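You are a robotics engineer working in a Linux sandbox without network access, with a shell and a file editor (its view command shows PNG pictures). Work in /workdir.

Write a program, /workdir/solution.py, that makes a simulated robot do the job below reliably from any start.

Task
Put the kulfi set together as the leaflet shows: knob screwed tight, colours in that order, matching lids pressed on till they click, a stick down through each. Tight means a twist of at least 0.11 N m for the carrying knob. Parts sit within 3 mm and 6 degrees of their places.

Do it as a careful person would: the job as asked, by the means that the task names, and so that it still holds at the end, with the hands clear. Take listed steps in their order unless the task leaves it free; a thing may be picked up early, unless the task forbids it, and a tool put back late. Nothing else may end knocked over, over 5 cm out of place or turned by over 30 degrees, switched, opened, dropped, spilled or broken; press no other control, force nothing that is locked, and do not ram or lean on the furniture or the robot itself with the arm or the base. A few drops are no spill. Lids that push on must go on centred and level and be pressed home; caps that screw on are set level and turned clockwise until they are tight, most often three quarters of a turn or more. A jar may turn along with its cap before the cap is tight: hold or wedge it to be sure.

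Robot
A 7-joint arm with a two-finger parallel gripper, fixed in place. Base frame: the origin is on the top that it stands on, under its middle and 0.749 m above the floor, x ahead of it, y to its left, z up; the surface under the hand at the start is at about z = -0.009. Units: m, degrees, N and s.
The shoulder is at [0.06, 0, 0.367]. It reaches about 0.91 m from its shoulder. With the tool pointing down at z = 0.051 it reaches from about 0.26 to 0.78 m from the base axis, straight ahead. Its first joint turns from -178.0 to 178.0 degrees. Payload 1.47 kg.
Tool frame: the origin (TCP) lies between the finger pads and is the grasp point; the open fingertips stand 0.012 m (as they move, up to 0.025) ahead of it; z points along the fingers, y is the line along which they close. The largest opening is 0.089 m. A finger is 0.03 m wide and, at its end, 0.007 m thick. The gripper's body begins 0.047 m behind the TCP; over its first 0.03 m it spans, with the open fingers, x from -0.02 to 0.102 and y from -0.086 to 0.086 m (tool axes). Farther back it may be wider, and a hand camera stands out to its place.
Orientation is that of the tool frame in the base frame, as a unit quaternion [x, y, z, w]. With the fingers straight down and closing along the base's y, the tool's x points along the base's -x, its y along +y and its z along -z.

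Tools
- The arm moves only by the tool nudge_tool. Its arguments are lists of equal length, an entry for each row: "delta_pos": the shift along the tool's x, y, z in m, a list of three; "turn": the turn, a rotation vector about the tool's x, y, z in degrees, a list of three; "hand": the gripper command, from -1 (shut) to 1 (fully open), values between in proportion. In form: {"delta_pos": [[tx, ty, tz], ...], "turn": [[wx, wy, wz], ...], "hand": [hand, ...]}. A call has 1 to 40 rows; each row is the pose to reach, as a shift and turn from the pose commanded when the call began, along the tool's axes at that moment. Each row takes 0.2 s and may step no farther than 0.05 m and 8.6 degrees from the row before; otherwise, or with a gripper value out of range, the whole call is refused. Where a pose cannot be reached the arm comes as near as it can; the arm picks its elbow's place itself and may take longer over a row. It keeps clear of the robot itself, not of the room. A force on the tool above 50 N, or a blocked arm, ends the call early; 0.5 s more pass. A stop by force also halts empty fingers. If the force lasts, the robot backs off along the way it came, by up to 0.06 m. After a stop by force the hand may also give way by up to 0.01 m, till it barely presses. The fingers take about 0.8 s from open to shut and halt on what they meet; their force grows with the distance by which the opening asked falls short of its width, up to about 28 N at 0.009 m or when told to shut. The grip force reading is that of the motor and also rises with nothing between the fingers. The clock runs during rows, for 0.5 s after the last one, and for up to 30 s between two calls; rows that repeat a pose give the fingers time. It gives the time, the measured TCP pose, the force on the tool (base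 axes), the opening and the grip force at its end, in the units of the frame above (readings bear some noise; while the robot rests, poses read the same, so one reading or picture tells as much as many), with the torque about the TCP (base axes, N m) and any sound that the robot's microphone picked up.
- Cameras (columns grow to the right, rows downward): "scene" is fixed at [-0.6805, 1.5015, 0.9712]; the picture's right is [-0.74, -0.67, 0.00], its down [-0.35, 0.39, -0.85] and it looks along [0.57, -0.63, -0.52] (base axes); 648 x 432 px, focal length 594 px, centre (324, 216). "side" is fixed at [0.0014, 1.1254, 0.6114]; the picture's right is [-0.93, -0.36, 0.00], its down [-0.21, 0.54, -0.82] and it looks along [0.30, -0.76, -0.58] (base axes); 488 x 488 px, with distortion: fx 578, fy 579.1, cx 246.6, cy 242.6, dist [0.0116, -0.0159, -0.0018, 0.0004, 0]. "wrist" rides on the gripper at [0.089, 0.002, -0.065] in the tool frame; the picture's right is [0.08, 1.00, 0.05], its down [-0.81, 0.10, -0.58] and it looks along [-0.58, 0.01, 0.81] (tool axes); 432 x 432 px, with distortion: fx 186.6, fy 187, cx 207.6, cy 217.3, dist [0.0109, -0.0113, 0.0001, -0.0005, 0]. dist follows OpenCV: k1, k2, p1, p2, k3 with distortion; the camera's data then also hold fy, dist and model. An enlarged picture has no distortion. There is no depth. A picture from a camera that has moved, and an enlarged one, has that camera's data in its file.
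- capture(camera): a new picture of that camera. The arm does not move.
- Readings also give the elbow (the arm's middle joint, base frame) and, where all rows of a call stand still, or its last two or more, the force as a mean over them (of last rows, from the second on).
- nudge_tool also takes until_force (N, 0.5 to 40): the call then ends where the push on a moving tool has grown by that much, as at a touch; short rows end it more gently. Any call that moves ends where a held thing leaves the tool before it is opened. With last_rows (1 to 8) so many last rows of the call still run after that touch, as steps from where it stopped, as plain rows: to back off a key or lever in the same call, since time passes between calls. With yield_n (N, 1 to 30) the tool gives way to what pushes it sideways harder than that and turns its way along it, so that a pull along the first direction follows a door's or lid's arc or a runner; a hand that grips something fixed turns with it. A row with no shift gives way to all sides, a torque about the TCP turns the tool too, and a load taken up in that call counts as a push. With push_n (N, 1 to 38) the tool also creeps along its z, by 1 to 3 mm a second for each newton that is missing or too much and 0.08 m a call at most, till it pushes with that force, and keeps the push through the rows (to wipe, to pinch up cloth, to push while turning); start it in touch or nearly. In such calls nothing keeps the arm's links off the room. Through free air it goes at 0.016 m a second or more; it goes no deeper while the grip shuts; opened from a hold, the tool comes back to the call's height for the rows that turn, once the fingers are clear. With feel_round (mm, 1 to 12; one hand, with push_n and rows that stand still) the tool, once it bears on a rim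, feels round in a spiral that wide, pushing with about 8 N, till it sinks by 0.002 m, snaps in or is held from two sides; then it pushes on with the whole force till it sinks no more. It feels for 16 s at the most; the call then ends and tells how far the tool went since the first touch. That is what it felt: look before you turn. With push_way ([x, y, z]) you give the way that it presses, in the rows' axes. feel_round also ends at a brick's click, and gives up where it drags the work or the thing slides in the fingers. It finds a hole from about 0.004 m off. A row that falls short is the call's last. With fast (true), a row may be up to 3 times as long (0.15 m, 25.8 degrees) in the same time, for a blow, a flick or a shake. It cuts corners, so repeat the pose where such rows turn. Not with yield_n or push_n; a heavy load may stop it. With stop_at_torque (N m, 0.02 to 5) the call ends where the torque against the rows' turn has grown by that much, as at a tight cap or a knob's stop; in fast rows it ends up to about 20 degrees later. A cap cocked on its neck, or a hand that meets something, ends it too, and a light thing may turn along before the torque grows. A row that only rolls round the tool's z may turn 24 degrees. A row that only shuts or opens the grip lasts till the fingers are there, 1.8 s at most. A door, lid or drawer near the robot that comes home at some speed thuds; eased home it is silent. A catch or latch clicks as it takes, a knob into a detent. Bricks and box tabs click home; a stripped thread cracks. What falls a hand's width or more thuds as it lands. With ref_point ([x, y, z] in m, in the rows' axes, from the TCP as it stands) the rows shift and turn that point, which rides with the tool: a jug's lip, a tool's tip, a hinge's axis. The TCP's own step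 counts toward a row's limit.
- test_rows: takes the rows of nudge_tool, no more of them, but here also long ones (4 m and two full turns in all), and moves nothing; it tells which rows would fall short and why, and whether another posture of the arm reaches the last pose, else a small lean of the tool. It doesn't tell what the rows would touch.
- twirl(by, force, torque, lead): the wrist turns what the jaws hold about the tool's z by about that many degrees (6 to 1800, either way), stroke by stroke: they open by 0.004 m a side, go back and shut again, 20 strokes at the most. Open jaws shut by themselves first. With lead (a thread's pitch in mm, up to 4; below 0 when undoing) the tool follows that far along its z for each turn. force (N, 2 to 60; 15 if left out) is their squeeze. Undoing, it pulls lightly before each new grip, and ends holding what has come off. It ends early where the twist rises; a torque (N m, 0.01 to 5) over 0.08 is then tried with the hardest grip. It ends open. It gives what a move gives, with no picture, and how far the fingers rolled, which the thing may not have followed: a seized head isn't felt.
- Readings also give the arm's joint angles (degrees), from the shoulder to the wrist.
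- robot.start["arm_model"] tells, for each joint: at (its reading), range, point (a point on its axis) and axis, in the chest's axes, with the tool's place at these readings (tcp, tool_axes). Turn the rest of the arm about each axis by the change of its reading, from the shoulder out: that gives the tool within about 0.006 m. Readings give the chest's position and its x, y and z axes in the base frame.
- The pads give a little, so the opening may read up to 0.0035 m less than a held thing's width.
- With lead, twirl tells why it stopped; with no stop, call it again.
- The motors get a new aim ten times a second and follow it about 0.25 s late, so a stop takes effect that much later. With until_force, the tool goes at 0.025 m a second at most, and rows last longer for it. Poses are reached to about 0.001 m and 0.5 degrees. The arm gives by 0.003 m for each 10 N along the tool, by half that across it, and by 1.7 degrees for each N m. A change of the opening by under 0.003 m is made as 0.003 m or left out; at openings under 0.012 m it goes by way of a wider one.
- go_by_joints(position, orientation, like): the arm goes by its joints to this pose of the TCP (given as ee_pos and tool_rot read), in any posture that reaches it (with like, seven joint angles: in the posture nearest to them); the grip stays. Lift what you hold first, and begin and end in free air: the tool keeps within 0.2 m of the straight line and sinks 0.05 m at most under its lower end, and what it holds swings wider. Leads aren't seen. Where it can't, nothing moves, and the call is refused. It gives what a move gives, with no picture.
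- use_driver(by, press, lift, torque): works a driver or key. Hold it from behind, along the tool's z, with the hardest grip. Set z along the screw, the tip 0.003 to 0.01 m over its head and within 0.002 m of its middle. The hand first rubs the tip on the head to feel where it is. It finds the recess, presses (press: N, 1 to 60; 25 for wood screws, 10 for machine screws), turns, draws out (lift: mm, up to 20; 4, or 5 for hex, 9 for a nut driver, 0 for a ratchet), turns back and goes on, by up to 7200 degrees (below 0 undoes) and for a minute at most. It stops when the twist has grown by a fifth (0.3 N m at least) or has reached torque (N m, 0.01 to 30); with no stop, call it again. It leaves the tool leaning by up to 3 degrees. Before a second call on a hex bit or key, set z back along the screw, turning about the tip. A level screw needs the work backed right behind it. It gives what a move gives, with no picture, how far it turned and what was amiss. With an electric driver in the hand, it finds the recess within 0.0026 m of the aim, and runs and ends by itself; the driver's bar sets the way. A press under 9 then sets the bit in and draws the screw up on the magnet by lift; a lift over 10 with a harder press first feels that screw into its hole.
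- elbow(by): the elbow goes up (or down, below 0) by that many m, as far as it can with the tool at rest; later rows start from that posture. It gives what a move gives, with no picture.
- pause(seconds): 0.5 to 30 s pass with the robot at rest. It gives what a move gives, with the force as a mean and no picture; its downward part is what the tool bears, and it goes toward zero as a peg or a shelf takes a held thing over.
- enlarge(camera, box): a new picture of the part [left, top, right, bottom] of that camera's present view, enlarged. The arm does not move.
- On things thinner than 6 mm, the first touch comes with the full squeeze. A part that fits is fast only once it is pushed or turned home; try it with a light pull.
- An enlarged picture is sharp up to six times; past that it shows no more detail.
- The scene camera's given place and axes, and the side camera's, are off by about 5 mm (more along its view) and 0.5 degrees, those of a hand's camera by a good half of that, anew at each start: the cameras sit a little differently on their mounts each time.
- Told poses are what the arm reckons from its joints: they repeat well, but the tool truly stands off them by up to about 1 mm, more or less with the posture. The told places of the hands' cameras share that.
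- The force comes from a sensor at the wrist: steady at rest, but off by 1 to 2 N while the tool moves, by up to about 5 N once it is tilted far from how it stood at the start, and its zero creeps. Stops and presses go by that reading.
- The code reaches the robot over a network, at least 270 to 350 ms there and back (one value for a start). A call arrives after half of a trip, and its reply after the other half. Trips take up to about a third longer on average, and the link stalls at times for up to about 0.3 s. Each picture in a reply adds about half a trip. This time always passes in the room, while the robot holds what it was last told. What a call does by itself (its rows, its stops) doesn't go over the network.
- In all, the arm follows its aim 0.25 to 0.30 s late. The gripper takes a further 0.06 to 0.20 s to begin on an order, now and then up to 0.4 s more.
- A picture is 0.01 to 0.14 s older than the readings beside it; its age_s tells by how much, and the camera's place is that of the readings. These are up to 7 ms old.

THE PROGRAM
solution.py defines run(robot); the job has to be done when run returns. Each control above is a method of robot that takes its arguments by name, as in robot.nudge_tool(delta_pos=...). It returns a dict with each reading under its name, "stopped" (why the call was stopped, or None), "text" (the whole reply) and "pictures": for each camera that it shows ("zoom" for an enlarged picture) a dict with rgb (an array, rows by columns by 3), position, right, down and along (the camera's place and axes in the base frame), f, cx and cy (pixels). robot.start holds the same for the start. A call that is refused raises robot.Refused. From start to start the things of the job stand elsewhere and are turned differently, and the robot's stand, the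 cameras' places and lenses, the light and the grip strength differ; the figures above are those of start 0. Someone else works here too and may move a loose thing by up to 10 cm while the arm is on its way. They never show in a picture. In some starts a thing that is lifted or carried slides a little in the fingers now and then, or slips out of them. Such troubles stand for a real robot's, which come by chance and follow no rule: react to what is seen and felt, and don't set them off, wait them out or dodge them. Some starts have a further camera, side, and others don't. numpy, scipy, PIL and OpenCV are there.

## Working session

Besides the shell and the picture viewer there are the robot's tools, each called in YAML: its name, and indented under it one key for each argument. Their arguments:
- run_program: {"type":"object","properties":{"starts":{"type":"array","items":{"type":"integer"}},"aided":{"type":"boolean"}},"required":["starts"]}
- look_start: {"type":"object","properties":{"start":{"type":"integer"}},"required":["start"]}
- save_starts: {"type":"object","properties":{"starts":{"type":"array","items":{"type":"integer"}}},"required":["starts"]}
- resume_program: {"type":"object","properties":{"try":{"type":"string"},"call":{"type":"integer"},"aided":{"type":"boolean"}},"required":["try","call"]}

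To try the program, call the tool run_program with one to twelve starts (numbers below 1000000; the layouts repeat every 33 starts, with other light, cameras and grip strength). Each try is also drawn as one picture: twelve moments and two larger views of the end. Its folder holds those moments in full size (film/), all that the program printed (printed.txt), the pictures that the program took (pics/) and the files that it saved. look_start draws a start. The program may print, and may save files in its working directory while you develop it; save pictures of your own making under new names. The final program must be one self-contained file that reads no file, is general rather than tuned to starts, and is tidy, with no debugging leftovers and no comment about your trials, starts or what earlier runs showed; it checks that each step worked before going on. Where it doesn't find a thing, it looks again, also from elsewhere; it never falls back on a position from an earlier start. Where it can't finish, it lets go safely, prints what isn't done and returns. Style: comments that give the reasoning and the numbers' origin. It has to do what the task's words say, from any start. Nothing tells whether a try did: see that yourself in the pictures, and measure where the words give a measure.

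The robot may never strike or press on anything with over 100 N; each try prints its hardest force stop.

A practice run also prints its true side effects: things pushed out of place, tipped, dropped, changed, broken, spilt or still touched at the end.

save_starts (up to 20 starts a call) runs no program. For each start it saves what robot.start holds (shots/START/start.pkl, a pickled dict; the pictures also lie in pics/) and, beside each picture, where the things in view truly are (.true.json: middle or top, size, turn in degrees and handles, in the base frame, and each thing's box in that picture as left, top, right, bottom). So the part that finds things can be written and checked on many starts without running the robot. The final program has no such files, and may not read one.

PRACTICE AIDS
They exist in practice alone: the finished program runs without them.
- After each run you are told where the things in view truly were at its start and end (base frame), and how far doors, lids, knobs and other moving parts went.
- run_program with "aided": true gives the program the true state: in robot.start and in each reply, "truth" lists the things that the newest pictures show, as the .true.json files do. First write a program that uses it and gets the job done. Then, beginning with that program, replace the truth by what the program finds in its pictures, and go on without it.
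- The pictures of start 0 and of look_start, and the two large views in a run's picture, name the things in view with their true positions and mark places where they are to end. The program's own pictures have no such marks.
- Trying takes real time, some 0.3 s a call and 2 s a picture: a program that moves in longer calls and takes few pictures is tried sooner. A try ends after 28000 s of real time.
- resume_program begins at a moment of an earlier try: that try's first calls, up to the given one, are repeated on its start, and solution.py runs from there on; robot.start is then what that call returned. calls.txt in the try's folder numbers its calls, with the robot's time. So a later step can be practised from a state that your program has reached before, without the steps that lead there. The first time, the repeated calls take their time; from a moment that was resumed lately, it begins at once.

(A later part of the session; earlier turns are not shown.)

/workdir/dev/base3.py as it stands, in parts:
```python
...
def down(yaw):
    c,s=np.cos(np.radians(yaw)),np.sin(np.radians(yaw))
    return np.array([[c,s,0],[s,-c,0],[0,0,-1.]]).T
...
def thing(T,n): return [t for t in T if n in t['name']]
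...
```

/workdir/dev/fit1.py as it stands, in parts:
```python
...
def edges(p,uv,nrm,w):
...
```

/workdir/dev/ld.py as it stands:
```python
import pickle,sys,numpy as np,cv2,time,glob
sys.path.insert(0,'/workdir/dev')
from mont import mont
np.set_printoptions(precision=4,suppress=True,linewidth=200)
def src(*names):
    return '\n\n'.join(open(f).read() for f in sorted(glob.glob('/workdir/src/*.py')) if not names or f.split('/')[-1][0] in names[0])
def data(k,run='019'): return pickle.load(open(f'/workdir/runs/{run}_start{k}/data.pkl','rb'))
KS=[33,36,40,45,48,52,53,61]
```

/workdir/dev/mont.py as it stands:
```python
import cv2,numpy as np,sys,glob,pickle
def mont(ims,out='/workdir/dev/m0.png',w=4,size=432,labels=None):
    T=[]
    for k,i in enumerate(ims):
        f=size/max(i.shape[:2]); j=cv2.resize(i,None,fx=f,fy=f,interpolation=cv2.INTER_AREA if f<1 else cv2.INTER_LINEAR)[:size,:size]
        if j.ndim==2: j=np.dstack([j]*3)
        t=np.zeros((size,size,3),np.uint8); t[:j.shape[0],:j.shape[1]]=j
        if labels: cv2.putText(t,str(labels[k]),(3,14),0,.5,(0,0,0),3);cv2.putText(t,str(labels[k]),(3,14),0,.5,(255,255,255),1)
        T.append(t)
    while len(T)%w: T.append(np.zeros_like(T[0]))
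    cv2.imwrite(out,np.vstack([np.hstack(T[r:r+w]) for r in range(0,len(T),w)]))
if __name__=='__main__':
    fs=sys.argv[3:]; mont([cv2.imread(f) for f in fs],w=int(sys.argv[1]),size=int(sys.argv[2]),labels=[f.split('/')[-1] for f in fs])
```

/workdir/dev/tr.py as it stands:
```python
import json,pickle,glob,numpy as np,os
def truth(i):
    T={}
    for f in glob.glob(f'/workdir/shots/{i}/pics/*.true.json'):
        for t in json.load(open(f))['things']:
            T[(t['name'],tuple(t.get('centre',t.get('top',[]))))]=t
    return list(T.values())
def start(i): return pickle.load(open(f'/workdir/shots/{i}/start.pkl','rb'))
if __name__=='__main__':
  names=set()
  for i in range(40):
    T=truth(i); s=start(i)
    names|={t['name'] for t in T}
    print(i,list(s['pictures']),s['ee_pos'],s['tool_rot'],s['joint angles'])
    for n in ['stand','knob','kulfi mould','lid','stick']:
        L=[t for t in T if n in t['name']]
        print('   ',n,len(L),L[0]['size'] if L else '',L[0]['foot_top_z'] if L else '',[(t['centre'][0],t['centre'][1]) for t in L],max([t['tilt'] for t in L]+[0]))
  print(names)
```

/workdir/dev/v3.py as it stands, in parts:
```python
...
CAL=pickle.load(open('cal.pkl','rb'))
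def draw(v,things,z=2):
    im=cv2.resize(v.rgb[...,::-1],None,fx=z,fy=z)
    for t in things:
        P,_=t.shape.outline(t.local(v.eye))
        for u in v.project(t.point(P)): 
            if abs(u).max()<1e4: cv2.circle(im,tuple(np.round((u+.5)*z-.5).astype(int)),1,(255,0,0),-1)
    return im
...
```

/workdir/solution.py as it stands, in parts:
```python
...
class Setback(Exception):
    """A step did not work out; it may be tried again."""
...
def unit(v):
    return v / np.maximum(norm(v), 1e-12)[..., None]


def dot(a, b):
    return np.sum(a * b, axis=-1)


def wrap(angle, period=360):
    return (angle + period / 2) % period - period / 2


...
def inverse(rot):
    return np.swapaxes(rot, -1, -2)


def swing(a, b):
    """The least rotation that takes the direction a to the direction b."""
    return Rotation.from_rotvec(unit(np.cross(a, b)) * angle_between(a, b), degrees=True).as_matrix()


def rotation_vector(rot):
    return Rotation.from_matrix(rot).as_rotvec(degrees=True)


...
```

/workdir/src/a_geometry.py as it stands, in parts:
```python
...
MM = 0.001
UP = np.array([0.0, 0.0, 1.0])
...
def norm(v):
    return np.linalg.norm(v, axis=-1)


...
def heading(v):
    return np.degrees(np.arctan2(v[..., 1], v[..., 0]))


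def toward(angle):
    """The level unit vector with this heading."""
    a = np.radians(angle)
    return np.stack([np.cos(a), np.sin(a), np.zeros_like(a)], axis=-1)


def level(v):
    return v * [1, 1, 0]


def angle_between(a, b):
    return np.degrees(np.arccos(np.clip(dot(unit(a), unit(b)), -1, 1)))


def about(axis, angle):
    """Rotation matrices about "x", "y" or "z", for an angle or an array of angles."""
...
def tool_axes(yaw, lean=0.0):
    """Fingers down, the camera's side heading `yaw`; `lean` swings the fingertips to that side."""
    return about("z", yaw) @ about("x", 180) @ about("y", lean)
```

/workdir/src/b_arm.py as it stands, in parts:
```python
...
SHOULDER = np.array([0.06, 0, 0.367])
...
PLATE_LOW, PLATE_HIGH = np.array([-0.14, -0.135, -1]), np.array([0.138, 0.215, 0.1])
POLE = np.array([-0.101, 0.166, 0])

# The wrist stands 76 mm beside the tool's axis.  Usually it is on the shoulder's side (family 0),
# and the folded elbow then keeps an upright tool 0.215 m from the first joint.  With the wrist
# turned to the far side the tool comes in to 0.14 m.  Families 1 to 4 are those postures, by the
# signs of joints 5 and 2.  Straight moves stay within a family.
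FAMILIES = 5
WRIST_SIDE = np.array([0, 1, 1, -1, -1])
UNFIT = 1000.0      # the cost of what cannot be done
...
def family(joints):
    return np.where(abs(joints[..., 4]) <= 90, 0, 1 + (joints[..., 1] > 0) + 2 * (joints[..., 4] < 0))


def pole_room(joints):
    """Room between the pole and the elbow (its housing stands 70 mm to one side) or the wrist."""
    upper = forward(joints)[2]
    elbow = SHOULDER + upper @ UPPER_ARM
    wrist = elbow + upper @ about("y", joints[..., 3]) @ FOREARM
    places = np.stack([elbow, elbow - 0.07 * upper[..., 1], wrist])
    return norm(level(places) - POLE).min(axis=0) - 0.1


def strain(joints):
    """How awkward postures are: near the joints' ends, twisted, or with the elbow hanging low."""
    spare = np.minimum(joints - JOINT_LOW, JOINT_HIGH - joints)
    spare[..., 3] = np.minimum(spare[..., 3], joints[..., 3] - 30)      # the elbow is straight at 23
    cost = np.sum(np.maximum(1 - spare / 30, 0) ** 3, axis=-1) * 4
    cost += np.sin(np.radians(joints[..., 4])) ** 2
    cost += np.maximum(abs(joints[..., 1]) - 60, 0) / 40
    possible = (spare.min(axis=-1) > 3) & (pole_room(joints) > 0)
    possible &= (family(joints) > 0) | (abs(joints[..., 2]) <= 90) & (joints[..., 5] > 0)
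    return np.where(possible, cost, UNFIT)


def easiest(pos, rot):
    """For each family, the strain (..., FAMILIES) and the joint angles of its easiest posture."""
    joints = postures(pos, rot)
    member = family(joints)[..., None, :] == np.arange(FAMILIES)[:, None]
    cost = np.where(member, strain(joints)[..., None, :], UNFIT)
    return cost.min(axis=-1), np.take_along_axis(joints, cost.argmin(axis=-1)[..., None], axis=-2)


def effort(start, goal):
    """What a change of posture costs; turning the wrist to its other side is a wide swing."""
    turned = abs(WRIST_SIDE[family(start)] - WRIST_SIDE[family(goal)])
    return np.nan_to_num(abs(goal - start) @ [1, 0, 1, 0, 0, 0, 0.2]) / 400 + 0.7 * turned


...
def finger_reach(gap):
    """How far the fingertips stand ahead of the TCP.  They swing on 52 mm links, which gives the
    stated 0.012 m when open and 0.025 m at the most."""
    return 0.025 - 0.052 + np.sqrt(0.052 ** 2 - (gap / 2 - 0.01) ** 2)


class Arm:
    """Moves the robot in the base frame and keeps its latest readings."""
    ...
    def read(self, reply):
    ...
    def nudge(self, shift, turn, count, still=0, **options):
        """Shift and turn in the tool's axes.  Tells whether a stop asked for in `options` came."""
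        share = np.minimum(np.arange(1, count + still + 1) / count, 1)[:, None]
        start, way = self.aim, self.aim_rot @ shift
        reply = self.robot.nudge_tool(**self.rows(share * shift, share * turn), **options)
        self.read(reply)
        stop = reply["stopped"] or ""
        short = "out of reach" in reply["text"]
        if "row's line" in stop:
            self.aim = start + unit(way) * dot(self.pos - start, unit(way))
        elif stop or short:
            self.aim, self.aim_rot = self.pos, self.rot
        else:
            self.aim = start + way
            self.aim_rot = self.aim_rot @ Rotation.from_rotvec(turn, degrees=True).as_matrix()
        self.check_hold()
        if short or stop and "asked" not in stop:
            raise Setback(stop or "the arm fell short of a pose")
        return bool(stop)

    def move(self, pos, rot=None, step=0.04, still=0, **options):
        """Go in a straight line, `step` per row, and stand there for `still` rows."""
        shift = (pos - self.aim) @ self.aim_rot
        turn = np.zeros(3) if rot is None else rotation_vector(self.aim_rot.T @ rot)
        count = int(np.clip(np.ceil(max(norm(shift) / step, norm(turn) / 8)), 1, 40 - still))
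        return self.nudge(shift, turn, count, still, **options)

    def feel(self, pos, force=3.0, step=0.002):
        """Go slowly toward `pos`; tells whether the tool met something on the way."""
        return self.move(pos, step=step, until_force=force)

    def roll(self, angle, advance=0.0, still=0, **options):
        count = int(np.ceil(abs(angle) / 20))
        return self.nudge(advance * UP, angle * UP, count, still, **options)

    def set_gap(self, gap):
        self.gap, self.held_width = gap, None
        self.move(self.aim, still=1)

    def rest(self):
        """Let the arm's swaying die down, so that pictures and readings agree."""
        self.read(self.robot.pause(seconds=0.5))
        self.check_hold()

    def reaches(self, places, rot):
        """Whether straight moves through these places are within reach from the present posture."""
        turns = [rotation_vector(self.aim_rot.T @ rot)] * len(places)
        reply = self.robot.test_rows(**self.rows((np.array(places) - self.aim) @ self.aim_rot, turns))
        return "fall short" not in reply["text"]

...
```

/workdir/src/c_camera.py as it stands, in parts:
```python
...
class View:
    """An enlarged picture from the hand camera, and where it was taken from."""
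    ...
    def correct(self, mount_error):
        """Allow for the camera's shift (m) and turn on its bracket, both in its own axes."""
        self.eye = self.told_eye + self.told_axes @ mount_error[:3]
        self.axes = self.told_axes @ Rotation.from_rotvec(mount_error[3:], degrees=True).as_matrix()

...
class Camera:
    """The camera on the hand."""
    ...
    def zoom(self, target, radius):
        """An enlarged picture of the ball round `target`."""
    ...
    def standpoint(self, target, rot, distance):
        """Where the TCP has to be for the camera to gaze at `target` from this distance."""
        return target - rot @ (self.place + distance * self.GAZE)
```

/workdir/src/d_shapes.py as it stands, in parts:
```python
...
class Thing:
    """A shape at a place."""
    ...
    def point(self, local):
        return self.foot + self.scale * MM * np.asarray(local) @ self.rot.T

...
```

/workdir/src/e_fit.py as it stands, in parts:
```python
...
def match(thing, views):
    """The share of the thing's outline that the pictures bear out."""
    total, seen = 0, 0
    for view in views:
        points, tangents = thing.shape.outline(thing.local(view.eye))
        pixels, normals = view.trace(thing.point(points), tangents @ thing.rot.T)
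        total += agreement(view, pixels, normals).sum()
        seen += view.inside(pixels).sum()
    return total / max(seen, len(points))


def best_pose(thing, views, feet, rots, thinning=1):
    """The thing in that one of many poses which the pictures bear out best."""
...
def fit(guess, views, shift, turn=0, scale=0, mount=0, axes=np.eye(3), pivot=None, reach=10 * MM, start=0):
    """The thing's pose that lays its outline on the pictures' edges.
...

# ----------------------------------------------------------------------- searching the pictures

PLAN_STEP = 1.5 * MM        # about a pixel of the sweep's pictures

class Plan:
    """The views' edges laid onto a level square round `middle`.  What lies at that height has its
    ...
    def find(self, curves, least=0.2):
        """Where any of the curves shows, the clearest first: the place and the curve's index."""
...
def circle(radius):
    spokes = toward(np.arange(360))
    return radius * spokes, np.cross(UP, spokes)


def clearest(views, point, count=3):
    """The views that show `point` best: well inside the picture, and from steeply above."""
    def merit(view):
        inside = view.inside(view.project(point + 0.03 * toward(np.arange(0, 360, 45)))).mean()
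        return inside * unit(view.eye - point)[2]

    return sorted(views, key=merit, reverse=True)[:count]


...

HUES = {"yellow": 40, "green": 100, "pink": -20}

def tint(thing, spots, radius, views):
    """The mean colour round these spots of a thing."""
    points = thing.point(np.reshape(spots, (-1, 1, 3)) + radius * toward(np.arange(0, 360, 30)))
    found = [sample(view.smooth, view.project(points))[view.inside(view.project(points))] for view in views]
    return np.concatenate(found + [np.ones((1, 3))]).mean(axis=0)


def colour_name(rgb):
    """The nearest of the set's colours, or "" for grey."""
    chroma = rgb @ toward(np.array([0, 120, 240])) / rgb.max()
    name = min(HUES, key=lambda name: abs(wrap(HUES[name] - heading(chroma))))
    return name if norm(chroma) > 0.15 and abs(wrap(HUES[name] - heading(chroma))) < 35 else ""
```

View /workdir/runs/019_start53/film.png

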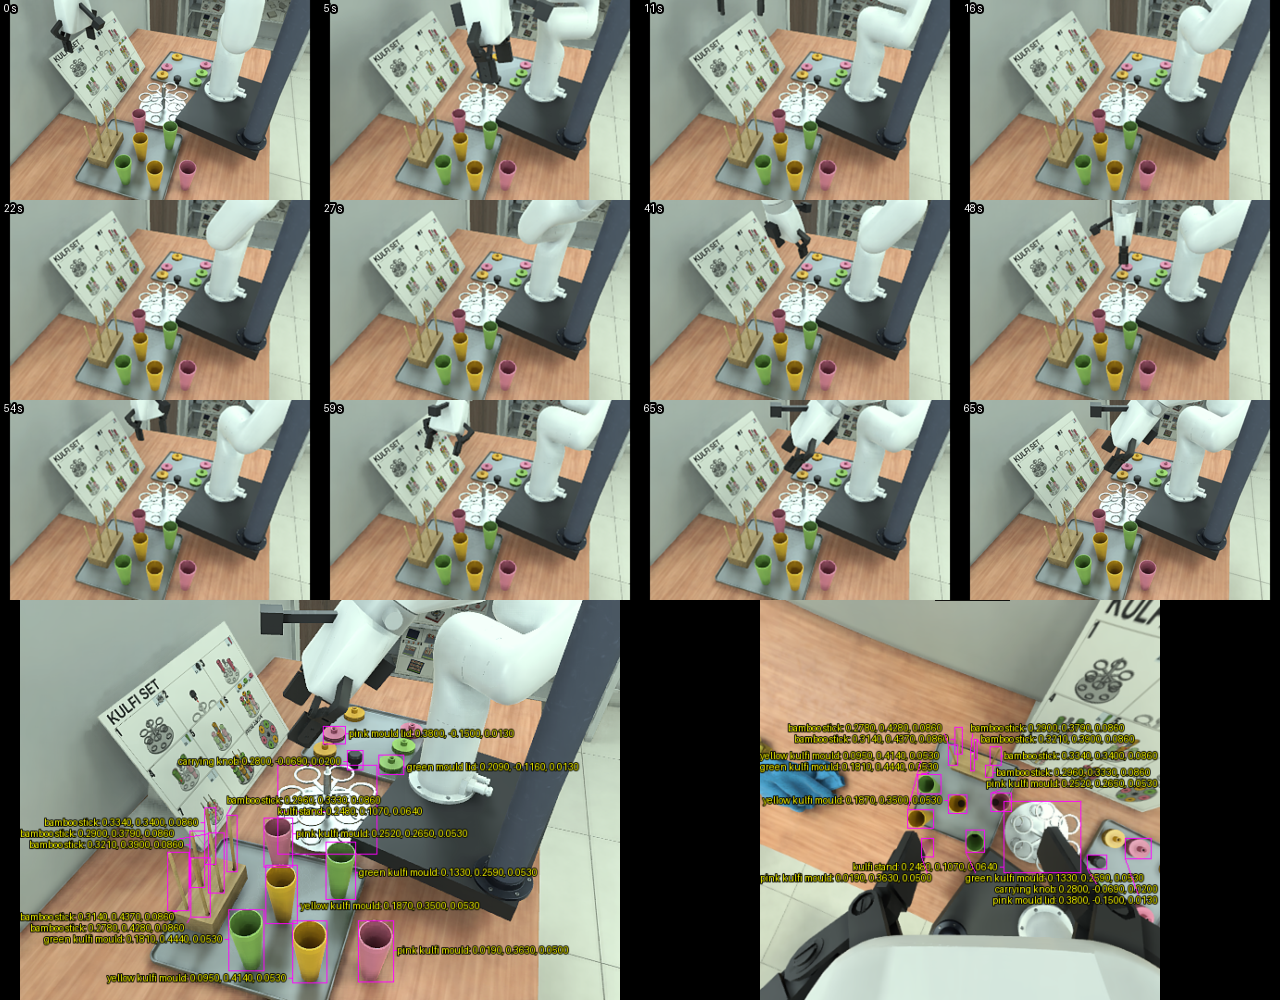

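```bash
cd /workdir && python3 - <<'E'
s=open('src/b_arm.py').read()
s=s.replace("""    possible = (spare.min(axis=-1) > 3) & (pole_room(joints) > 0)
""","""    cost += np.maximum(1 - pole_room(joints) / 0.04, 0)
    possible = (spare.min(axis=-1) > 3) & (pole_room(joints) > 0)
""").replace("min(axis=0) - 0.1\n","min(axis=0) - 0.115\n")
open('src/b_arm.py','w').write(s)
E
cd dev && cat > p1.py <<'E'
from ld import *
from tr import truth
exec(src('abcde'))
def hand_boxes(gap):
    g=gap/MM/2
    B=[(-15,15,g,g+8,0,42),(-8,8,g,g+15,11,42),(-15,15,g,g+28,42,52),(-15,15,g,g+39,52,63),(-15,15,g,g+50,63,90)]
    B+=[(a,b,-d,-c,e,f) for a,b,c,d,e,f in B]
    B+=[(-28,28,-54,54,66,100),(-39,39,-54,54,100,230),(70,112,-14,14,76,115),(35,80,-14,14,105,160),(-62,-36,-20,20,100,150)]
    B=np.array(B).reshape(-1,3,2)*MM; B[:,2]=finger_reach(gap)-B[:,2]
    return B.mean(-1),abs(np.diff(B))[...,0]/2
def clear(pos,rot,gap,P):
    c,h=hand_boxes(gap); L=(P-pos[...,None,:])@rot
    d=abs(L[...,None,:]-c)-h
    return (norm(np.maximum(d,0))+np.minimum(d.max(-1),0)).min((-1,-2))
def rim(c,r,z,n=24): return level(c)+r*toward(np.linspace(0,360,n,endpoint=False))+z*UP
Y,Le=np.meshgrid(np.arange(-180,180,10),np.arange(-28,29,4),indexing='ij')
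for i in [20,15,31,25,7,8,19]:
    T=truth(i); S=[t for t in T if 'stand' in t['name']][0]; s=S['size'][0]/.181; z=S['foot_top_z'][0]; c=np.r_[S['centre'][:2],0]
    R=c+.0643*s*toward(S['yaw']+60*np.arange(6)); r=norm(level(R-SHOULDER))
    for k in np.argsort(r)[:2]:
      az=heading(R[k]-SHOULDER); rot=tool_axes(az+Y,Le); out=[]
      for kind,tipz,gap,up,oth in [('mould',106*s-13,44*s+8,.11,[(22,106)]),('lid',112*s,25,.07,[(25.5,109),(7,121)]),('stick',162*s-22,14,.14,[(7,121)])]:
        P=np.concatenate([rim(c,.016*s,z+.146*s)]+[rim(R[j],a*s*MM,z+b*s*MM) for j in range(6) if j!=k for a,b in oth]+[rim(SHOULDER,.065,h) for h in np.arange(.1,.42,.03)])
        pos=R[k]+(z+tipz*MM)*UP-.024*rot[...,2]
        cost=np.max([easiest(pos+u*UP,rot)[0] for u in (0,up/2,up)],0); cl=clear(pos,rot,gap*MM,P)
        tot=cost+(abs(Le)/10+np.maximum(.008-cl,0)*400)[...,None]
        for f in (tot[...,:1],tot[...,1:]):
            b=np.unravel_index(f.argmin(),f.shape); out.append(f'{kind[0]}[{Y[b[:2]]},{Le[b[:2]]}] c{f.min():.1f} cl{cl[b[:2]]*1000:.0f}')
        b=np.unravel_index(tot[...,0].argmin(),Y.shape); out.append(str(easiest(pos[b],rot[b])[1][0,[2,3,4]].astype(int)))
      print(i,round(r[k],3),int(az),' '.join(out))
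E
python3 p1.py
```

```text
20 0.148 26 m[-170,16] c5.6 cl4 m[10,0] c1.1 cl7 [-82 171 -67] l[-10,-28] c3.4 cl8 l[-140,0] c0.7 cl17 [-28 166  -5] s[0,-24] c3.2 cl30 s[-80,0] c0.7 cl24 [  0 168   0]
20 0.184 47 m[40,-16] c3.7 cl7 m[110,0] c0.7 cl7 [-82 167 -70] l[10,-20] c2.6 cl10 l[-150,0] c0.3 cl11 [ 19 166   3] s[0,-20] c2.4 cl28 s[-160,0] c0.3 cl13 [  0 165   0]
15 0.161 14 m[170,16] c5.2 cl4 m[-10,0] c1.5 cl6 [-85 170 -62] l[0,-24] c3.1 cl13 l[-80,0] c0.6 cl9 [  0 167   0] s[0,-24] c3.0 cl26 s[-80,0] c0.5 cl26 [  0 166   0]
15 0.191 -4 m[-40,-20] c4.1 cl5 m[70,0] c1.5 cl5 [-57 168  -3] l[-20,-20] c2.6 cl11 l[-160,0] c0.3 cl16 [ -5 166   5] s[0,-20] c2.4 cl25 s[-110,0] c0.3 cl34 [  0 164   0]
31 0.175 3 m[-10,-12] c5.6 cl2 m[-140,0] c1.8 cl5 [-81 171 -63] l[0,-24] c2.8 cl13 l[-130,0] c0.4 cl9 [  0 165   0] s[0,-20] c2.7 cl25 s[-90,0] c0.4 cl25 [  0 167   0]
31 0.2 -14 m[-40,-24] c4.1 cl4 m[-120,0] c1.5 cl5 [-79 163  -4] l[-20,-16] c2.4 cl9 l[-160,0] c0.3 cl16 [-31 168  -6] s[0,-16] c2.2 cl23 s[-170,0] c0.3 cl23 [  0 166   0]
25 0.177 15 m[0,-20] c5.2 cl2 m[0,0] c1.5 cl5 [  0 168   0] l[0,-24] c2.8 cl12 l[-130,0] c0.4 cl13 [  0 164   0] s[0,-20] c2.7 cl27 s[-30,0] c0.4 cl27 [  0 167   0]
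25 0.214 0 m[-30,-20] c3.9 cl4 m[70,0] c1.9 cl4 [-66 163   2] l[-10,-16] c2.0 cl9 l[-160,0] c0.3 cl12 [-22 165  -3] s[0,-12] c1.9 cl23 s[-180,0] c0.3 cl23 [  0 168   0]
7 0.202 63 m[0,-4] c4.4 cl4 m[-180,0] c1.6 cl5 [-87 171 -80] l[0,-16] c2.2 cl13 l[-70,0] c0.3 cl9 [  0 167   0] s[0,-16] c2.1 cl29 s[-70,0] c0.3 cl24 [  0 166   0]
7 0.239 50 m[70,0] c2.9 cl5 m[-110,0] c1.5 cl5 [-86 168 -77] l[-10,-8] c1.5 cl9 l[-150,0] c0.3 cl16 [ -9 167  -1] s[0,-8] c1.4 cl24 s[-170,0] c0.3 cl25 [  0 167   0]
8 0.207 48 m[160,4] c3.7 cl6 m[160,0] c0.9 cl7 [-75 172 -64] l[0,-16] c2.1 cl16 l[-70,0] c0.3 cl14 [  0 166   0] s[0,-16] c2.0 cl30 s[-180,0] c0.3 cl30 [  0 164   0]
8 0.232 31 m[60,0] c2.2 cl7 m[-120,0] c0.5 cl7 [-84 169 -78] l[10,-8] c1.7 cl10 l[-180,0] c0.3 cl11 [  7 168   1] s[0,-8] c1.5 cl28 s[-170,0] c0.3 cl30 [  0 167   0]
19 0.222 41 m[160,0] c3.5 cl5 m[-20,0] c1.6 cl5 [-85 171 -80] l[0,-12] c1.8 cl14 l[-180,0] c0.3 cl14 [  0 167   0] s[0,-12] c1.7 cl26 s[-170,0] c0.3 cl26 [  0 166   0]
19 0.24 26 m[50,0] c3.2 cl4 m[-130,0] c1.8 cl4 [-86 168 -77] l[10,-8] c1.5 cl11 l[-180,0] c0.3 cl12 [  9 167   1] s[0,-8] c1.4 cl24 s[-180,0] c0.3 cl25 [  0 166   0]
```

```bash
cd /workdir/dev && cat > v6.py <<'E'
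from v3 import *
ims=[]
for k in KS:
    D=data(k); W=[View(p,CAL[k][3]) for t,p in D['views'] if t=='block']; s=CAL[k][1]
    C=np.array([x['centre'] for x in D['truth'] if 'stick' in x['name']]); c=C.mean(0); c[2]=CAL[k][0][2]+.004
    SW=clearest([View(p,CAL[k][3]) for t,p in D['views'] if t=='sweep'],c)
    b=fit(Thing(BLOCK,c,s,about('z',heading(C[4]+C[5]-C[0]-C[1]))),W,.003,(0,0,3))
    def sticks(V):
        out=[]
        a=np.arange(-5,5.1,.4); R=about('x',a)[:,None]@about('y',a)
        for h in b.point(HOLES):
            t=best_pose(Thing(STICK,h-.03*s*UP,s),V,h-.03*s*R[...,2],R)
            out.append(fit(t,V,(.0007,.0007,.0003),1,pivot=h,reach=.0015))
        return out
    ref=sticks(W+SW); t=time.time()
    print(k,[round(float(x.match),2) for x in ref],[float(angle_between(x.rot[:,2],UP).round(1)) for x in ref],[float(norm(level(C-x.point(75*UP))).min().round(4)*1000) for x in ref])
    for V in [SW]+[[w] for w in W[:2]]:
        S=sticks(V); print('    ',[(round(float(x.match),2),round(float(norm(x.point(140*UP)-r.point(140*UP)))*1000,1)) for x,r in zip(S,ref)])
    ims.append(draw(V[0],S))
mont(ims[:2],w=2,size=864)
E
python3 v6.py
```

```text
33 [0.59, 0.51, 0.64, 0.6, 0.56, 0.7] [1.6, 1.7, 1.8, 3.2, 3.7, 1.7] [0.9, 1.2, 0.6, 1.4, 0.8, 0.4]
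     [(0.54, 0.8), (0.54, 0.7), (0.59, 0.7), (0.72, 0.9), (0.54, 0.6), (0.62, 0.9)]
     [(0.69, 0.6), (0.54, 0.5), (0.77, 0.6), (0.56, 0.4), (0.65, 0.4), (0.77, 0.6)]
     [(0.7, 0.6), (0.4, 0.6), (0.64, 0.8), (0.83, 0.7), (0.65, 0.6), (0.78, 0.9)]
36 [0.53, 0.38, 0.48, 0.48, 0.49, 0.68] [2.4, 2.4, 2.5, 2.4, 2.3, 2.1] [1.9, 1.4, 1.7, 2.1, 1.8, 2.2]
     [(0.65, 1.7), (0.61, 1.7), (0.51, 4.6), (0.64, 1.8), (0.63, 1.9), (0.75, 2.4)]
     [(0.64, 3.8), (0.51, 0.5), (0.66, 0.3), (0.6, 0.5), (0.66, 5.5), (0.92, 0.6)]
     [(0.79, 0.6), (0.4, 0.6), (0.75, 0.7), (0.74, 0.7), (0.72, 0.6), (0.85, 4.9)]
40 [0.71, 0.49, 0.72, 0.55, 0.66, 0.74] [2.4, 2.1, 1.9, 2.0, 1.8, 2.0] [0.8, 0.6, 0.6, 0.5, 0.5, 0.9]
     [(0.64, 0.6), (0.44, 0.6), (0.69, 0.4), (0.48, 0.4), (0.53, 0.3), (0.62, 0.5)]
     [(0.74, 0.5), (0.57, 0.3), (0.72, 0.4), (0.57, 0.2), (0.8, 0.2), (0.81, 0.2)]
     [(0.82, 3.2), (0.82, 0.3), (0.85, 0.4), (0.84, 0.1), (0.8, 0.3), (0.85, 2.8)]
45 [0.82, 0.65, 0.76, 0.6, 0.61, 0.56] [1.8, 2.2, 2.1, 2.4, 2.1, 1.8] [0.4, 0.3, 1.2, 0.5, 0.2, 0.6]
     [(0.79, 2.1), (0.65, 1.0), (0.74, 0.6), (0.6, 1.0), (0.64, 3.2), (0.66, 3.6)]
     [(0.85, 0.4), (0.78, 0.1), (0.79, 0.3), (0.67, 0.1), (0.59, 0.3), (0.63, 0.1)]
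     [(0.84, 0.4), (0.64, 0.3), (0.87, 0.2), (0.64, 0.2), (0.61, 0.2), (0.63, 0.1)]
48 [0.55, 0.6, 0.48, 0.46, 0.64, 0.78] [1.7, 1.8, 1.7, 3.1, 1.6, 3.5] [0.7, 0.3, 1.0, 1.3, 0.8, 1.2]
     [(0.46, 1.1), (0.62, 0.8), (0.35, 0.6), (0.38, 0.4), (0.64, 0.5), (0.78, 0.3)]
     [(0.68, 0.4), (0.55, 0.5), (0.58, 0.3), (0.69, 0.5), (0.72, 0.2), (0.77, 0.1)]
     [(0.76, 0.5), (0.58, 0.7), (0.76, 0.5), (0.57, 0.7), (0.56, 0.4), (0.81, 0.4)]
52 [0.58, 0.55, 0.73, 0.52, 0.66, 0.71] [0.4, 0.4, 2.2, 1.5, 1.9, 0.3] [1.0, 0.4, 0.7, 0.6, 0.9, 0.9]
     [(0.53, 3.1), (0.53, 1.5), (0.72, 0.8), (0.57, 0.9), (0.59, 0.6), (0.61, 0.6)]
     [(0.54, 0.8), (0.53, 1.2), (0.76, 0.6), (0.46, 0.8), (0.69, 0.9), (0.8, 0.9)]
     [(0.77, 0.8), (0.58, 1.0), (0.75, 0.6), (0.62, 0.8), (0.67, 6.7), (0.86, 0.8)]
53 [0.6, 0.41, 0.63, 0.44, 0.66, 0.79] [2.2, 1.7, 1.6, 3.5, 2.2, 2.1] [0.8, 0.9, 0.9, 0.8, 0.3, 0.6]
     [(0.6, 0.9), (0.38, 6.5), (0.55, 1.4), (0.42, 12.7), (0.22, 15.4), (0.75, 2.0)]
     [(0.75, 0.4), (0.47, 0.7), (0.89, 0.7), (0.61, 0.3), (0.72, 0.4), (0.73, 4.8)]
     [(0.64, 1.1), (0.65, 0.6), (0.67, 0.7), (0.4, 1.3), (0.69, 0.5), (0.88, 0.4)]
61 [0.81, 0.73, 0.77, 0.71, 0.68, 0.72] [0.8, 1.6, 1.8, 1.6, 2.1, 1.6] [1.5, 1.4, 1.4, 0.8, 1.4, 1.3]
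     [(0.75, 0.7), (0.66, 0.6), (0.73, 0.4), (0.64, 0.4), (0.7, 0.3), (0.73, 0.6)]
     [(0.86, 0.2), (0.81, 0.6), (0.84, 0.4), (0.76, 0.3), (0.72, 0.5), (0.71, 0.4)]
     [(0.85, 2.8), (0.83, 0.7), (0.91, 0.4), (0.74, 0.4), (0.73, 0.5), (0.8, 0.3)]
```

View /workdir/dev/m0.png

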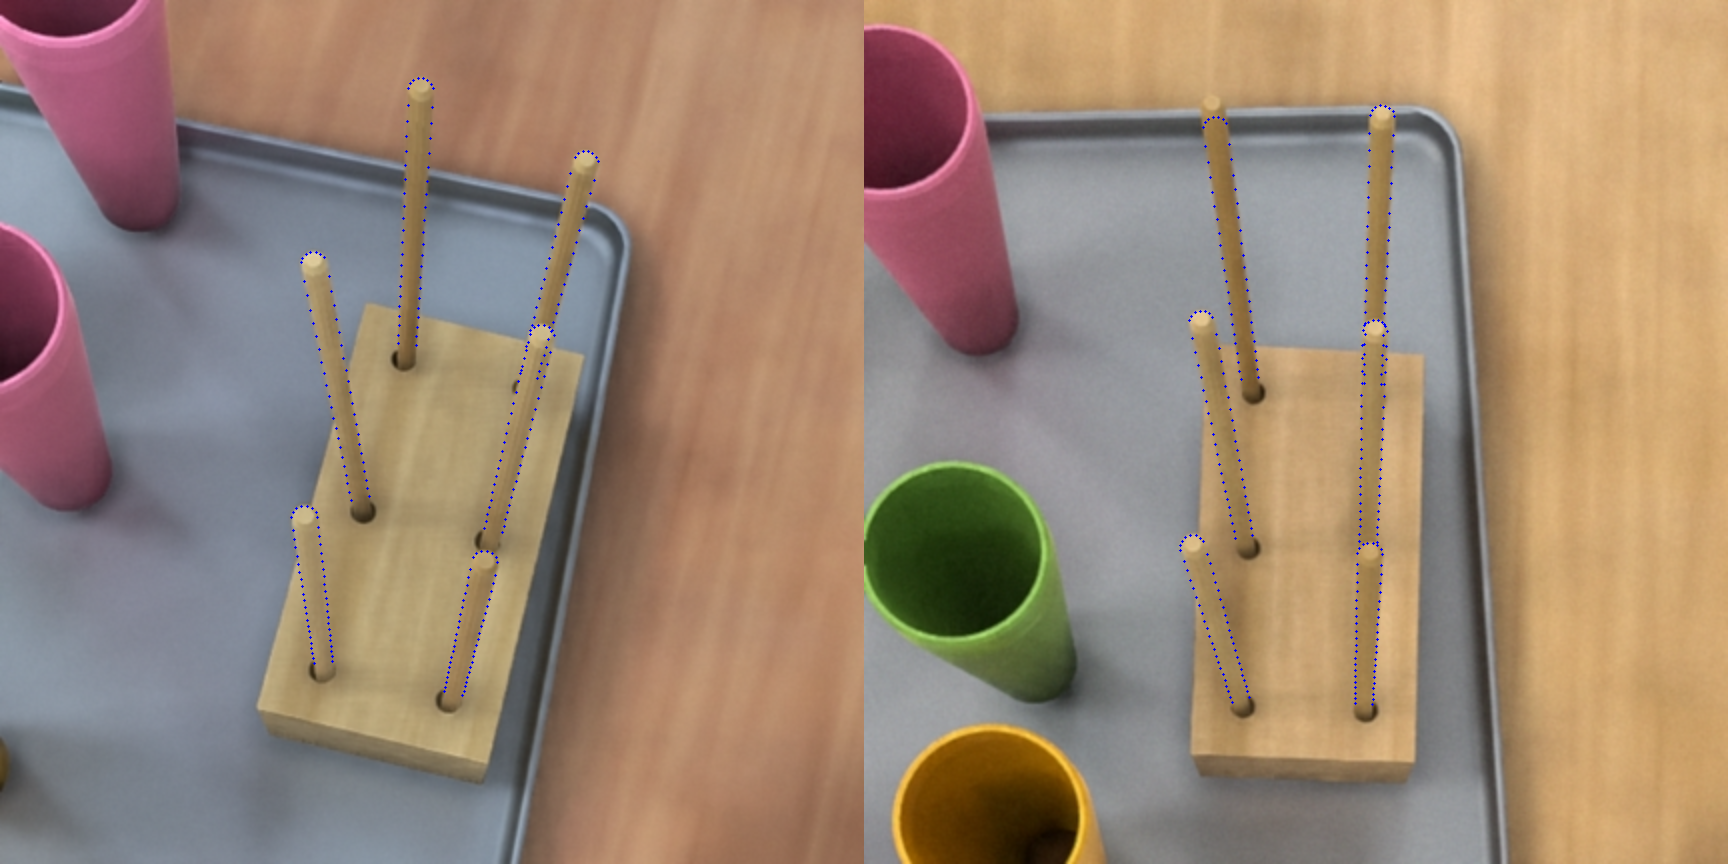

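```bash
cd /workdir && cat > src/d_shapes.py <<'E'
# --------------------------------------------------------------------------------------- shapes

# Which part of a rim shows: where a face with this normal (outward, upward) is turned to the eye.
WHOLE, NEAR, FAR = (0, 1), (1, 0), (-1, 0)


@dataclass(eq=False)
class Shape:
    """A kind of thing at scale 1, in mm from the middle of its foot."""
    name: str
    rims: list = ()         # level circles, the plainest first: middle, radius, the part that shows
    cones: list = ()        # the sides of its body: radius and height at either end
    lines: list = ()        # straight edges: their two ends

    def outline(self, eye):
        """Points on the edges that show from `eye`, and the edges' directions there."""
        points, tangents = [np.empty((0, 3))], [np.empty((0, 3))]
        for centre, radius, (outward, upward) in self.rims:
            spokes = toward(np.linspace(0, 360, int(10 * radius ** 0.5), endpoint=False))
            rim = centre + radius * spokes
            shows = dot(eye - rim, outward * spokes + upward * UP) > 0
            points.append(rim[shows])
            tangents.append(np.cross(UP, spokes[shows]))
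        lines = [np.array(ends, float) for ends in self.lines]
        for r0, z0, r1, z1 in self.cones:
            cosine = (r0 + (r1 - r0) * (eye[2] - z0) / (z1 - z0)) / max(norm(level(eye)), 1e-6)
            if abs(cosine) < 1:
                for spoke in toward(heading(eye) + np.degrees(np.arccos(cosine)) * np.array([1, -1])):
                    lines.append((r0 * spoke + z0 * UP, r1 * spoke + z1 * UP))
        for a, b in lines:
            points.append(np.linspace(a, b, int(2 + 2 * norm(b - a) ** 0.5))[1:-1])
            tangents.append(np.broadcast_to(unit(b - a), points[-1].shape))
        return np.concatenate(points), np.concatenate(tangents)


@dataclass(eq=False)
class Thing:
    """A shape at a place."""
    shape: Shape
    foot: np.ndarray
    scale: float = 1.0
    rot: np.ndarray = field(default_factory=lambda: np.eye(3))
    colour: str = ""
    sunk: float = -1.0      # up to this height (mm) it is hidden in what holds it
    match: float = 0.0      # the share of its outline that the pictures bore out

    @property
    def axis(self):
        return self.rot[:, 2]

    @property
    def head(self):
        """The middle of its plainest rim."""
        return self.point(self.shape.rims[0][0])

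    def point(self, local):
        return self.foot + self.scale * MM * np.asarray(local) @ self.rot.T

    def local(self, point):
        return (point - self.foot) @ self.rot / (self.scale * MM)

    def moved(self, shift, rot=np.eye(3), pivot=np.zeros(3)):
        return replace(self, foot=pivot + shift + rot @ (self.foot - pivot), rot=rot @ self.rot)

    def outline(self, view):
        points, tangents = self.shape.outline(self.local(view.eye))
        return points[points[:, 2] > self.sunk], tangents[points[:, 2] > self.sunk]

    def rim_points(self):
        spokes = toward(np.arange(0, 360, 15))
        return self.point(np.concatenate([centre + radius * spokes for centre, radius, _ in self.shape.rims]))


# All measures were taken from close views.  The set comes in sizes some percent apart, all of its
# parts alike, so one scale is found from the stand.
RINGS = 64.3 * toward(np.arange(0, 360, 60))
RING = Shape("ring", [(65.8 * UP, 24.5, WHOLE), (65.8 * UP, 20.9, FAR), (62.3 * UP, 19.6, FAR), (64.3 * UP, 19.6, NEAR)])
STAND = Shape("stand", [(7.5 * UP, 89.5, WHOLE), (111.7 * UP, 6.8, WHOLE), (123.8 * UP, 2.4, FAR)]
              + [(ring + centre, radius, part) for ring in RINGS for centre, radius, part in RING.rims],
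              [(6.8, 70, 6.8, 111.7)])
KNOB = Shape("knob", [(31.6 * UP, 15.8, WHOLE), (36 * UP, 11.8, WHOLE), (18 * UP, 15.8, NEAR), (0 * UP, 9, (1, -0.4))],
             [(15.8, 18, 15.8, 31.6)])
MOULD = Shape("mould", [(98 * UP, 20.2, WHOLE), (96.6 * UP, 22, FAR), (0 * UP, 13, (1, -0.1))], [(13, 0, 22, 89)])
LID = Shape("lid", [(11 * UP, 25.5, WHOLE), (0 * UP, 25.5, NEAR), (22.7 * UP, 7.2, WHOLE), (22.7 * UP, 5.5, WHOLE)],
            [(7.2, 11, 7.2, 22.7)])
STICK = Shape("stick", [(150.5 * UP, 1.9, WHOLE), (0.5 * UP, 1.9, NEAR)], [(2.4, 2, 2.4, 149)])

HOLES = np.array([(x, y, 34) for x in (0, -45.3, 45.3) for y in (-17.1, 17.1)])
HOLE_DEPTH = 30
BLOCK_TOP = [(-59.2, -31.1, 34), (59.2, -31.1, 34), (59.2, 31.1, 34), (-59.2, 31.1, 34)]
BLOCK = Shape("block", [(hole, 3.6, NEAR) for hole in HOLES], lines=list(zip(BLOCK_TOP, np.roll(BLOCK_TOP, 1, axis=0))))

# The leaflet: x runs to the reader's right and y up the sheet, which leans back.
LEAFLET_SLOPE = about("x", 60)
LEAFLET_ROWS = (3, 11, 98, 186, 273, 305)
LEAFLET = Shape("leaflet", lines=[((-200, y, 0), (200, y, 0)) for y in LEAFLET_ROWS]
                + [((x, 11, 0), (x, 273, 0)) for x in (-210, -201, -67, 67, 201, 210)])
BLANK_PAPER = [(x, y, 0) for x in (-85, -50, 50, 85) for y in (45, 135, 235)]
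STEP_MOULDS = [[(118, 240, 0), (151, 227, 0)], [(-153, 144, 0), (-116, 153, 0)], [(1, 154, 0), (-1, 132, 0)]]
FROM_ABOVE = (135, 48, 0) + 25 * toward(np.arange(0, 360, 60))


@dataclass
class Handling:
    """How a part is gripped and where it goes, in mm."""
    tips: float         # the fingertips' height on the part
    width: float        # its width there
    squeeze: float      # how far under that width the fingers are told to go
    lift: float         # how high the hand hovers over it, and lifts it straight
    seat: float         # its foot's height over the foot of what carries it
    entry: float        # how deep it goes into or over that
    play: float         # how far off the middle it still goes in


# The thin moulds get about 15 N; the other parts are solid where they are gripped.
HANDLING = {KNOB: Handling(tips=19, width=31.2, squeeze=10, lift=70, seat=117.7, entry=6.1, play=0.8),
            MOULD: Handling(tips=86, width=44, squeeze=5.5, lift=115, seat=8, entry=58, play=2),
            LID: Handling(tips=13, width=14.2, squeeze=10, lift=70, seat=91.3, entry=6.7, play=1.5),
            STICK: Handling(tips=128, width=4.8, squeeze=10, lift=70, seat=-86, entry=109, play=2.5)}
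E
python3 - <<'E'
s=open('/workdir/src/e_fit.py').read()
s=s.replace('thing.shape.outline(thing.local(view.eye))','thing.outline(view)')
s=s.replace('''def clearest(''','''def spot(shape, views, ground, half, scales):
    """Guesses at upright things of this shape that stand round the point `ground`, the best first."""
    centre, radius, _ = shape.rims[0]
    plan = Plan(views, ground + np.mean(scales) * MM * centre, half)
    found = plan.find([circle(scale * MM * radius) for scale in scales])
    return [Thing(shape, place - scales[k] * MM * centre, scales[k]) for place, k in found]


def clearest(''')
s=s.replace('''

# ----------------------------------------------------------------------- searching''','''

def fit_widely(guess, views, tries, **spreads):
    """The best of several fits from scattered starts: a single one may settle on wrong edges."""
    starts = np.random.default_rng(0).normal(size=(tries, 13)) * np.linspace(0, 2, tries)[:, None]
    return max((fit(guess, views, start=start, **spreads) for start in starts), key=lambda thing: thing.match)


# ----------------------------------------------------------------------- searching''')
s=s.replace('''    """The nearest of the set's colours, or "" for grey."""
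    chroma = rgb @ toward(np.array([0, 120, 240])) / rgb.max()
''','''    """Which of the set's colours this is, with white paper as (1, 1, 1); "" for none of them."""
    chroma = rgb @ toward(np.array([0, 120, 240])) / rgb.max()
    if norm(chroma) < 0.25 and rgb.max() < 0.7:
        return "black"
''').replace('HUES = {"yellow": 40, "green": 100, "pink": -20}','HUES = {"yellow": 44, "green": 93, "pink": -22}')
open('/workdir/src/e_fit.py','w').write(s)
s=open('/workdir/src/c_camera.py').read()
s=s.replace('''        self.eye = self.told_eye + self''','''        self.mount_error = mount_error
        self.eye = self.told_eye + self''')
open('/workdir/src/c_camera.py','w').write(s)
E
cat > src/f_scene.py <<'E'
# ---------------------------------------------------------------------------------------- scene

# The outline of a thing in plain view is borne out to 0.6 or more, a wrong guess to 0.45 at most.
SEEN = 0.52
GLIMPSED = 0.33         # for things that are partly hidden, and sought only where they should be
MOUNT_SPREAD = np.array([0.003] * 3 + [0.3] * 3)        # as stated for the hand's camera
TRAY_FLOOR = 0.004


def find_stand(views, ground, half, scales):
    """The empty stand, wherever it is round the point `ground`."""
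    for guess in spot(STAND, views, ground, half, scales)[:3]:
        near = clearest(views, guess.foot)
        guess = best_pose(guess, near, guess.foot, about("z", np.arange(0, 60, 2)))
        stand = fit_widely(guess, near, 4, shift=4 * MM, turn=(0, 0, 3), scale=0.02)
        if stand.match > SEEN - 0.1:        # the camera is not calibrated yet
            return stand
    raise Setback("the stand is not in sight")


def calibrate(stand, views):
    """The stand's pose and size, and the camera's mount error, from views taken all round it."""
    # A shifted camera shifts the stand by as much in each view.  That gives a start for the fit.
    feet = []
    for view in views:
        alone = find_stand([view], stand.foot, 0.12, stand.scale * np.array([0.97, 0.985, 1, 1.015, 1.03]))
        feet.append(view.eye + (alone.foot - view.eye) * stand.scale / alone.scale)
    system = np.block([[np.eye(3), -view.axes] for view in views] + [[np.zeros((3, 3)), 0.2 * np.eye(3)]])
    foot, shift = np.linalg.lstsq(system, np.ravel(feet + [np.zeros(3)]), rcond=None)[0].reshape(2, 3)
    start = np.concatenate([np.zeros(7), shift / MOUNT_SPREAD[:3], np.zeros(3)])
    stand = fit(replace(stand, foot=foot), views, 5 * MM, (0, 0, 3), 0.03, MOUNT_SPREAD, reach=6 * MM, start=start)
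    if min(match(stand, [view]) for view in views) < SEEN:
        raise Setback("the views of the stand disagree")
    return stand, views[0].mount_error


def find_leaflet(views, stand):
    """The leaflet faces the stand.  Its rows give its heading and distance, its columns the rest."""
    views = sorted(views, key=lambda view: norm(view.eye - stand.foot))[:12]
    away = heading(stand.foot - SHOULDER) + np.arange(-110, 110, 1.5)
    rows = Thing(Shape("rows", lines=[((-100, y, 0), (100, y, 0)) for y in LEAFLET_ROWS]), stand.foot)
    rows = best_pose(rows, views, stand.foot + np.arange(0.06, 0.32, 0.003)[:, None, None] * toward(away),
                     about("z", away - 90) @ LEAFLET_SLOPE, thinning=6)
    leaflet = best_pose(replace(rows, shape=LEAFLET), views,
                        rows.foot + np.arange(-0.2, 0.2, 0.002)[:, None] * rows.rot[:, 0], rows.rot)
    leaflet = fit(leaflet, views, 3 * MM, 1, reach=4 * MM)
    if leaflet.match < SEEN:
        raise Setback("the leaflet is not in sight")
    return leaflet


class Scene:
    """What is known of the things on the table."""

    def __init__(self, stand, views):
        self.scale, self.table = stand.scale, stand.foot[2]
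        self.leaflet = find_leaflet(views, stand)
        self.white = tint(self.leaflet, BLANK_PAPER, 5, views)
        self.step_colours = [self.colour(self.leaflet, spots, 3, views) for spots in STEP_MOULDS]
        ring_colours = [self.colour(self.leaflet, disc, 6, views) for disc in FROM_ABOVE]
        if sorted(self.step_colours) != sorted(HUES) or sorted(ring_colours) != sorted(2 * self.step_colours):
            raise Setback("the leaflet's colours could not be read")

        # The rings are alike; they are counted from the reader's right, as in the view from above.
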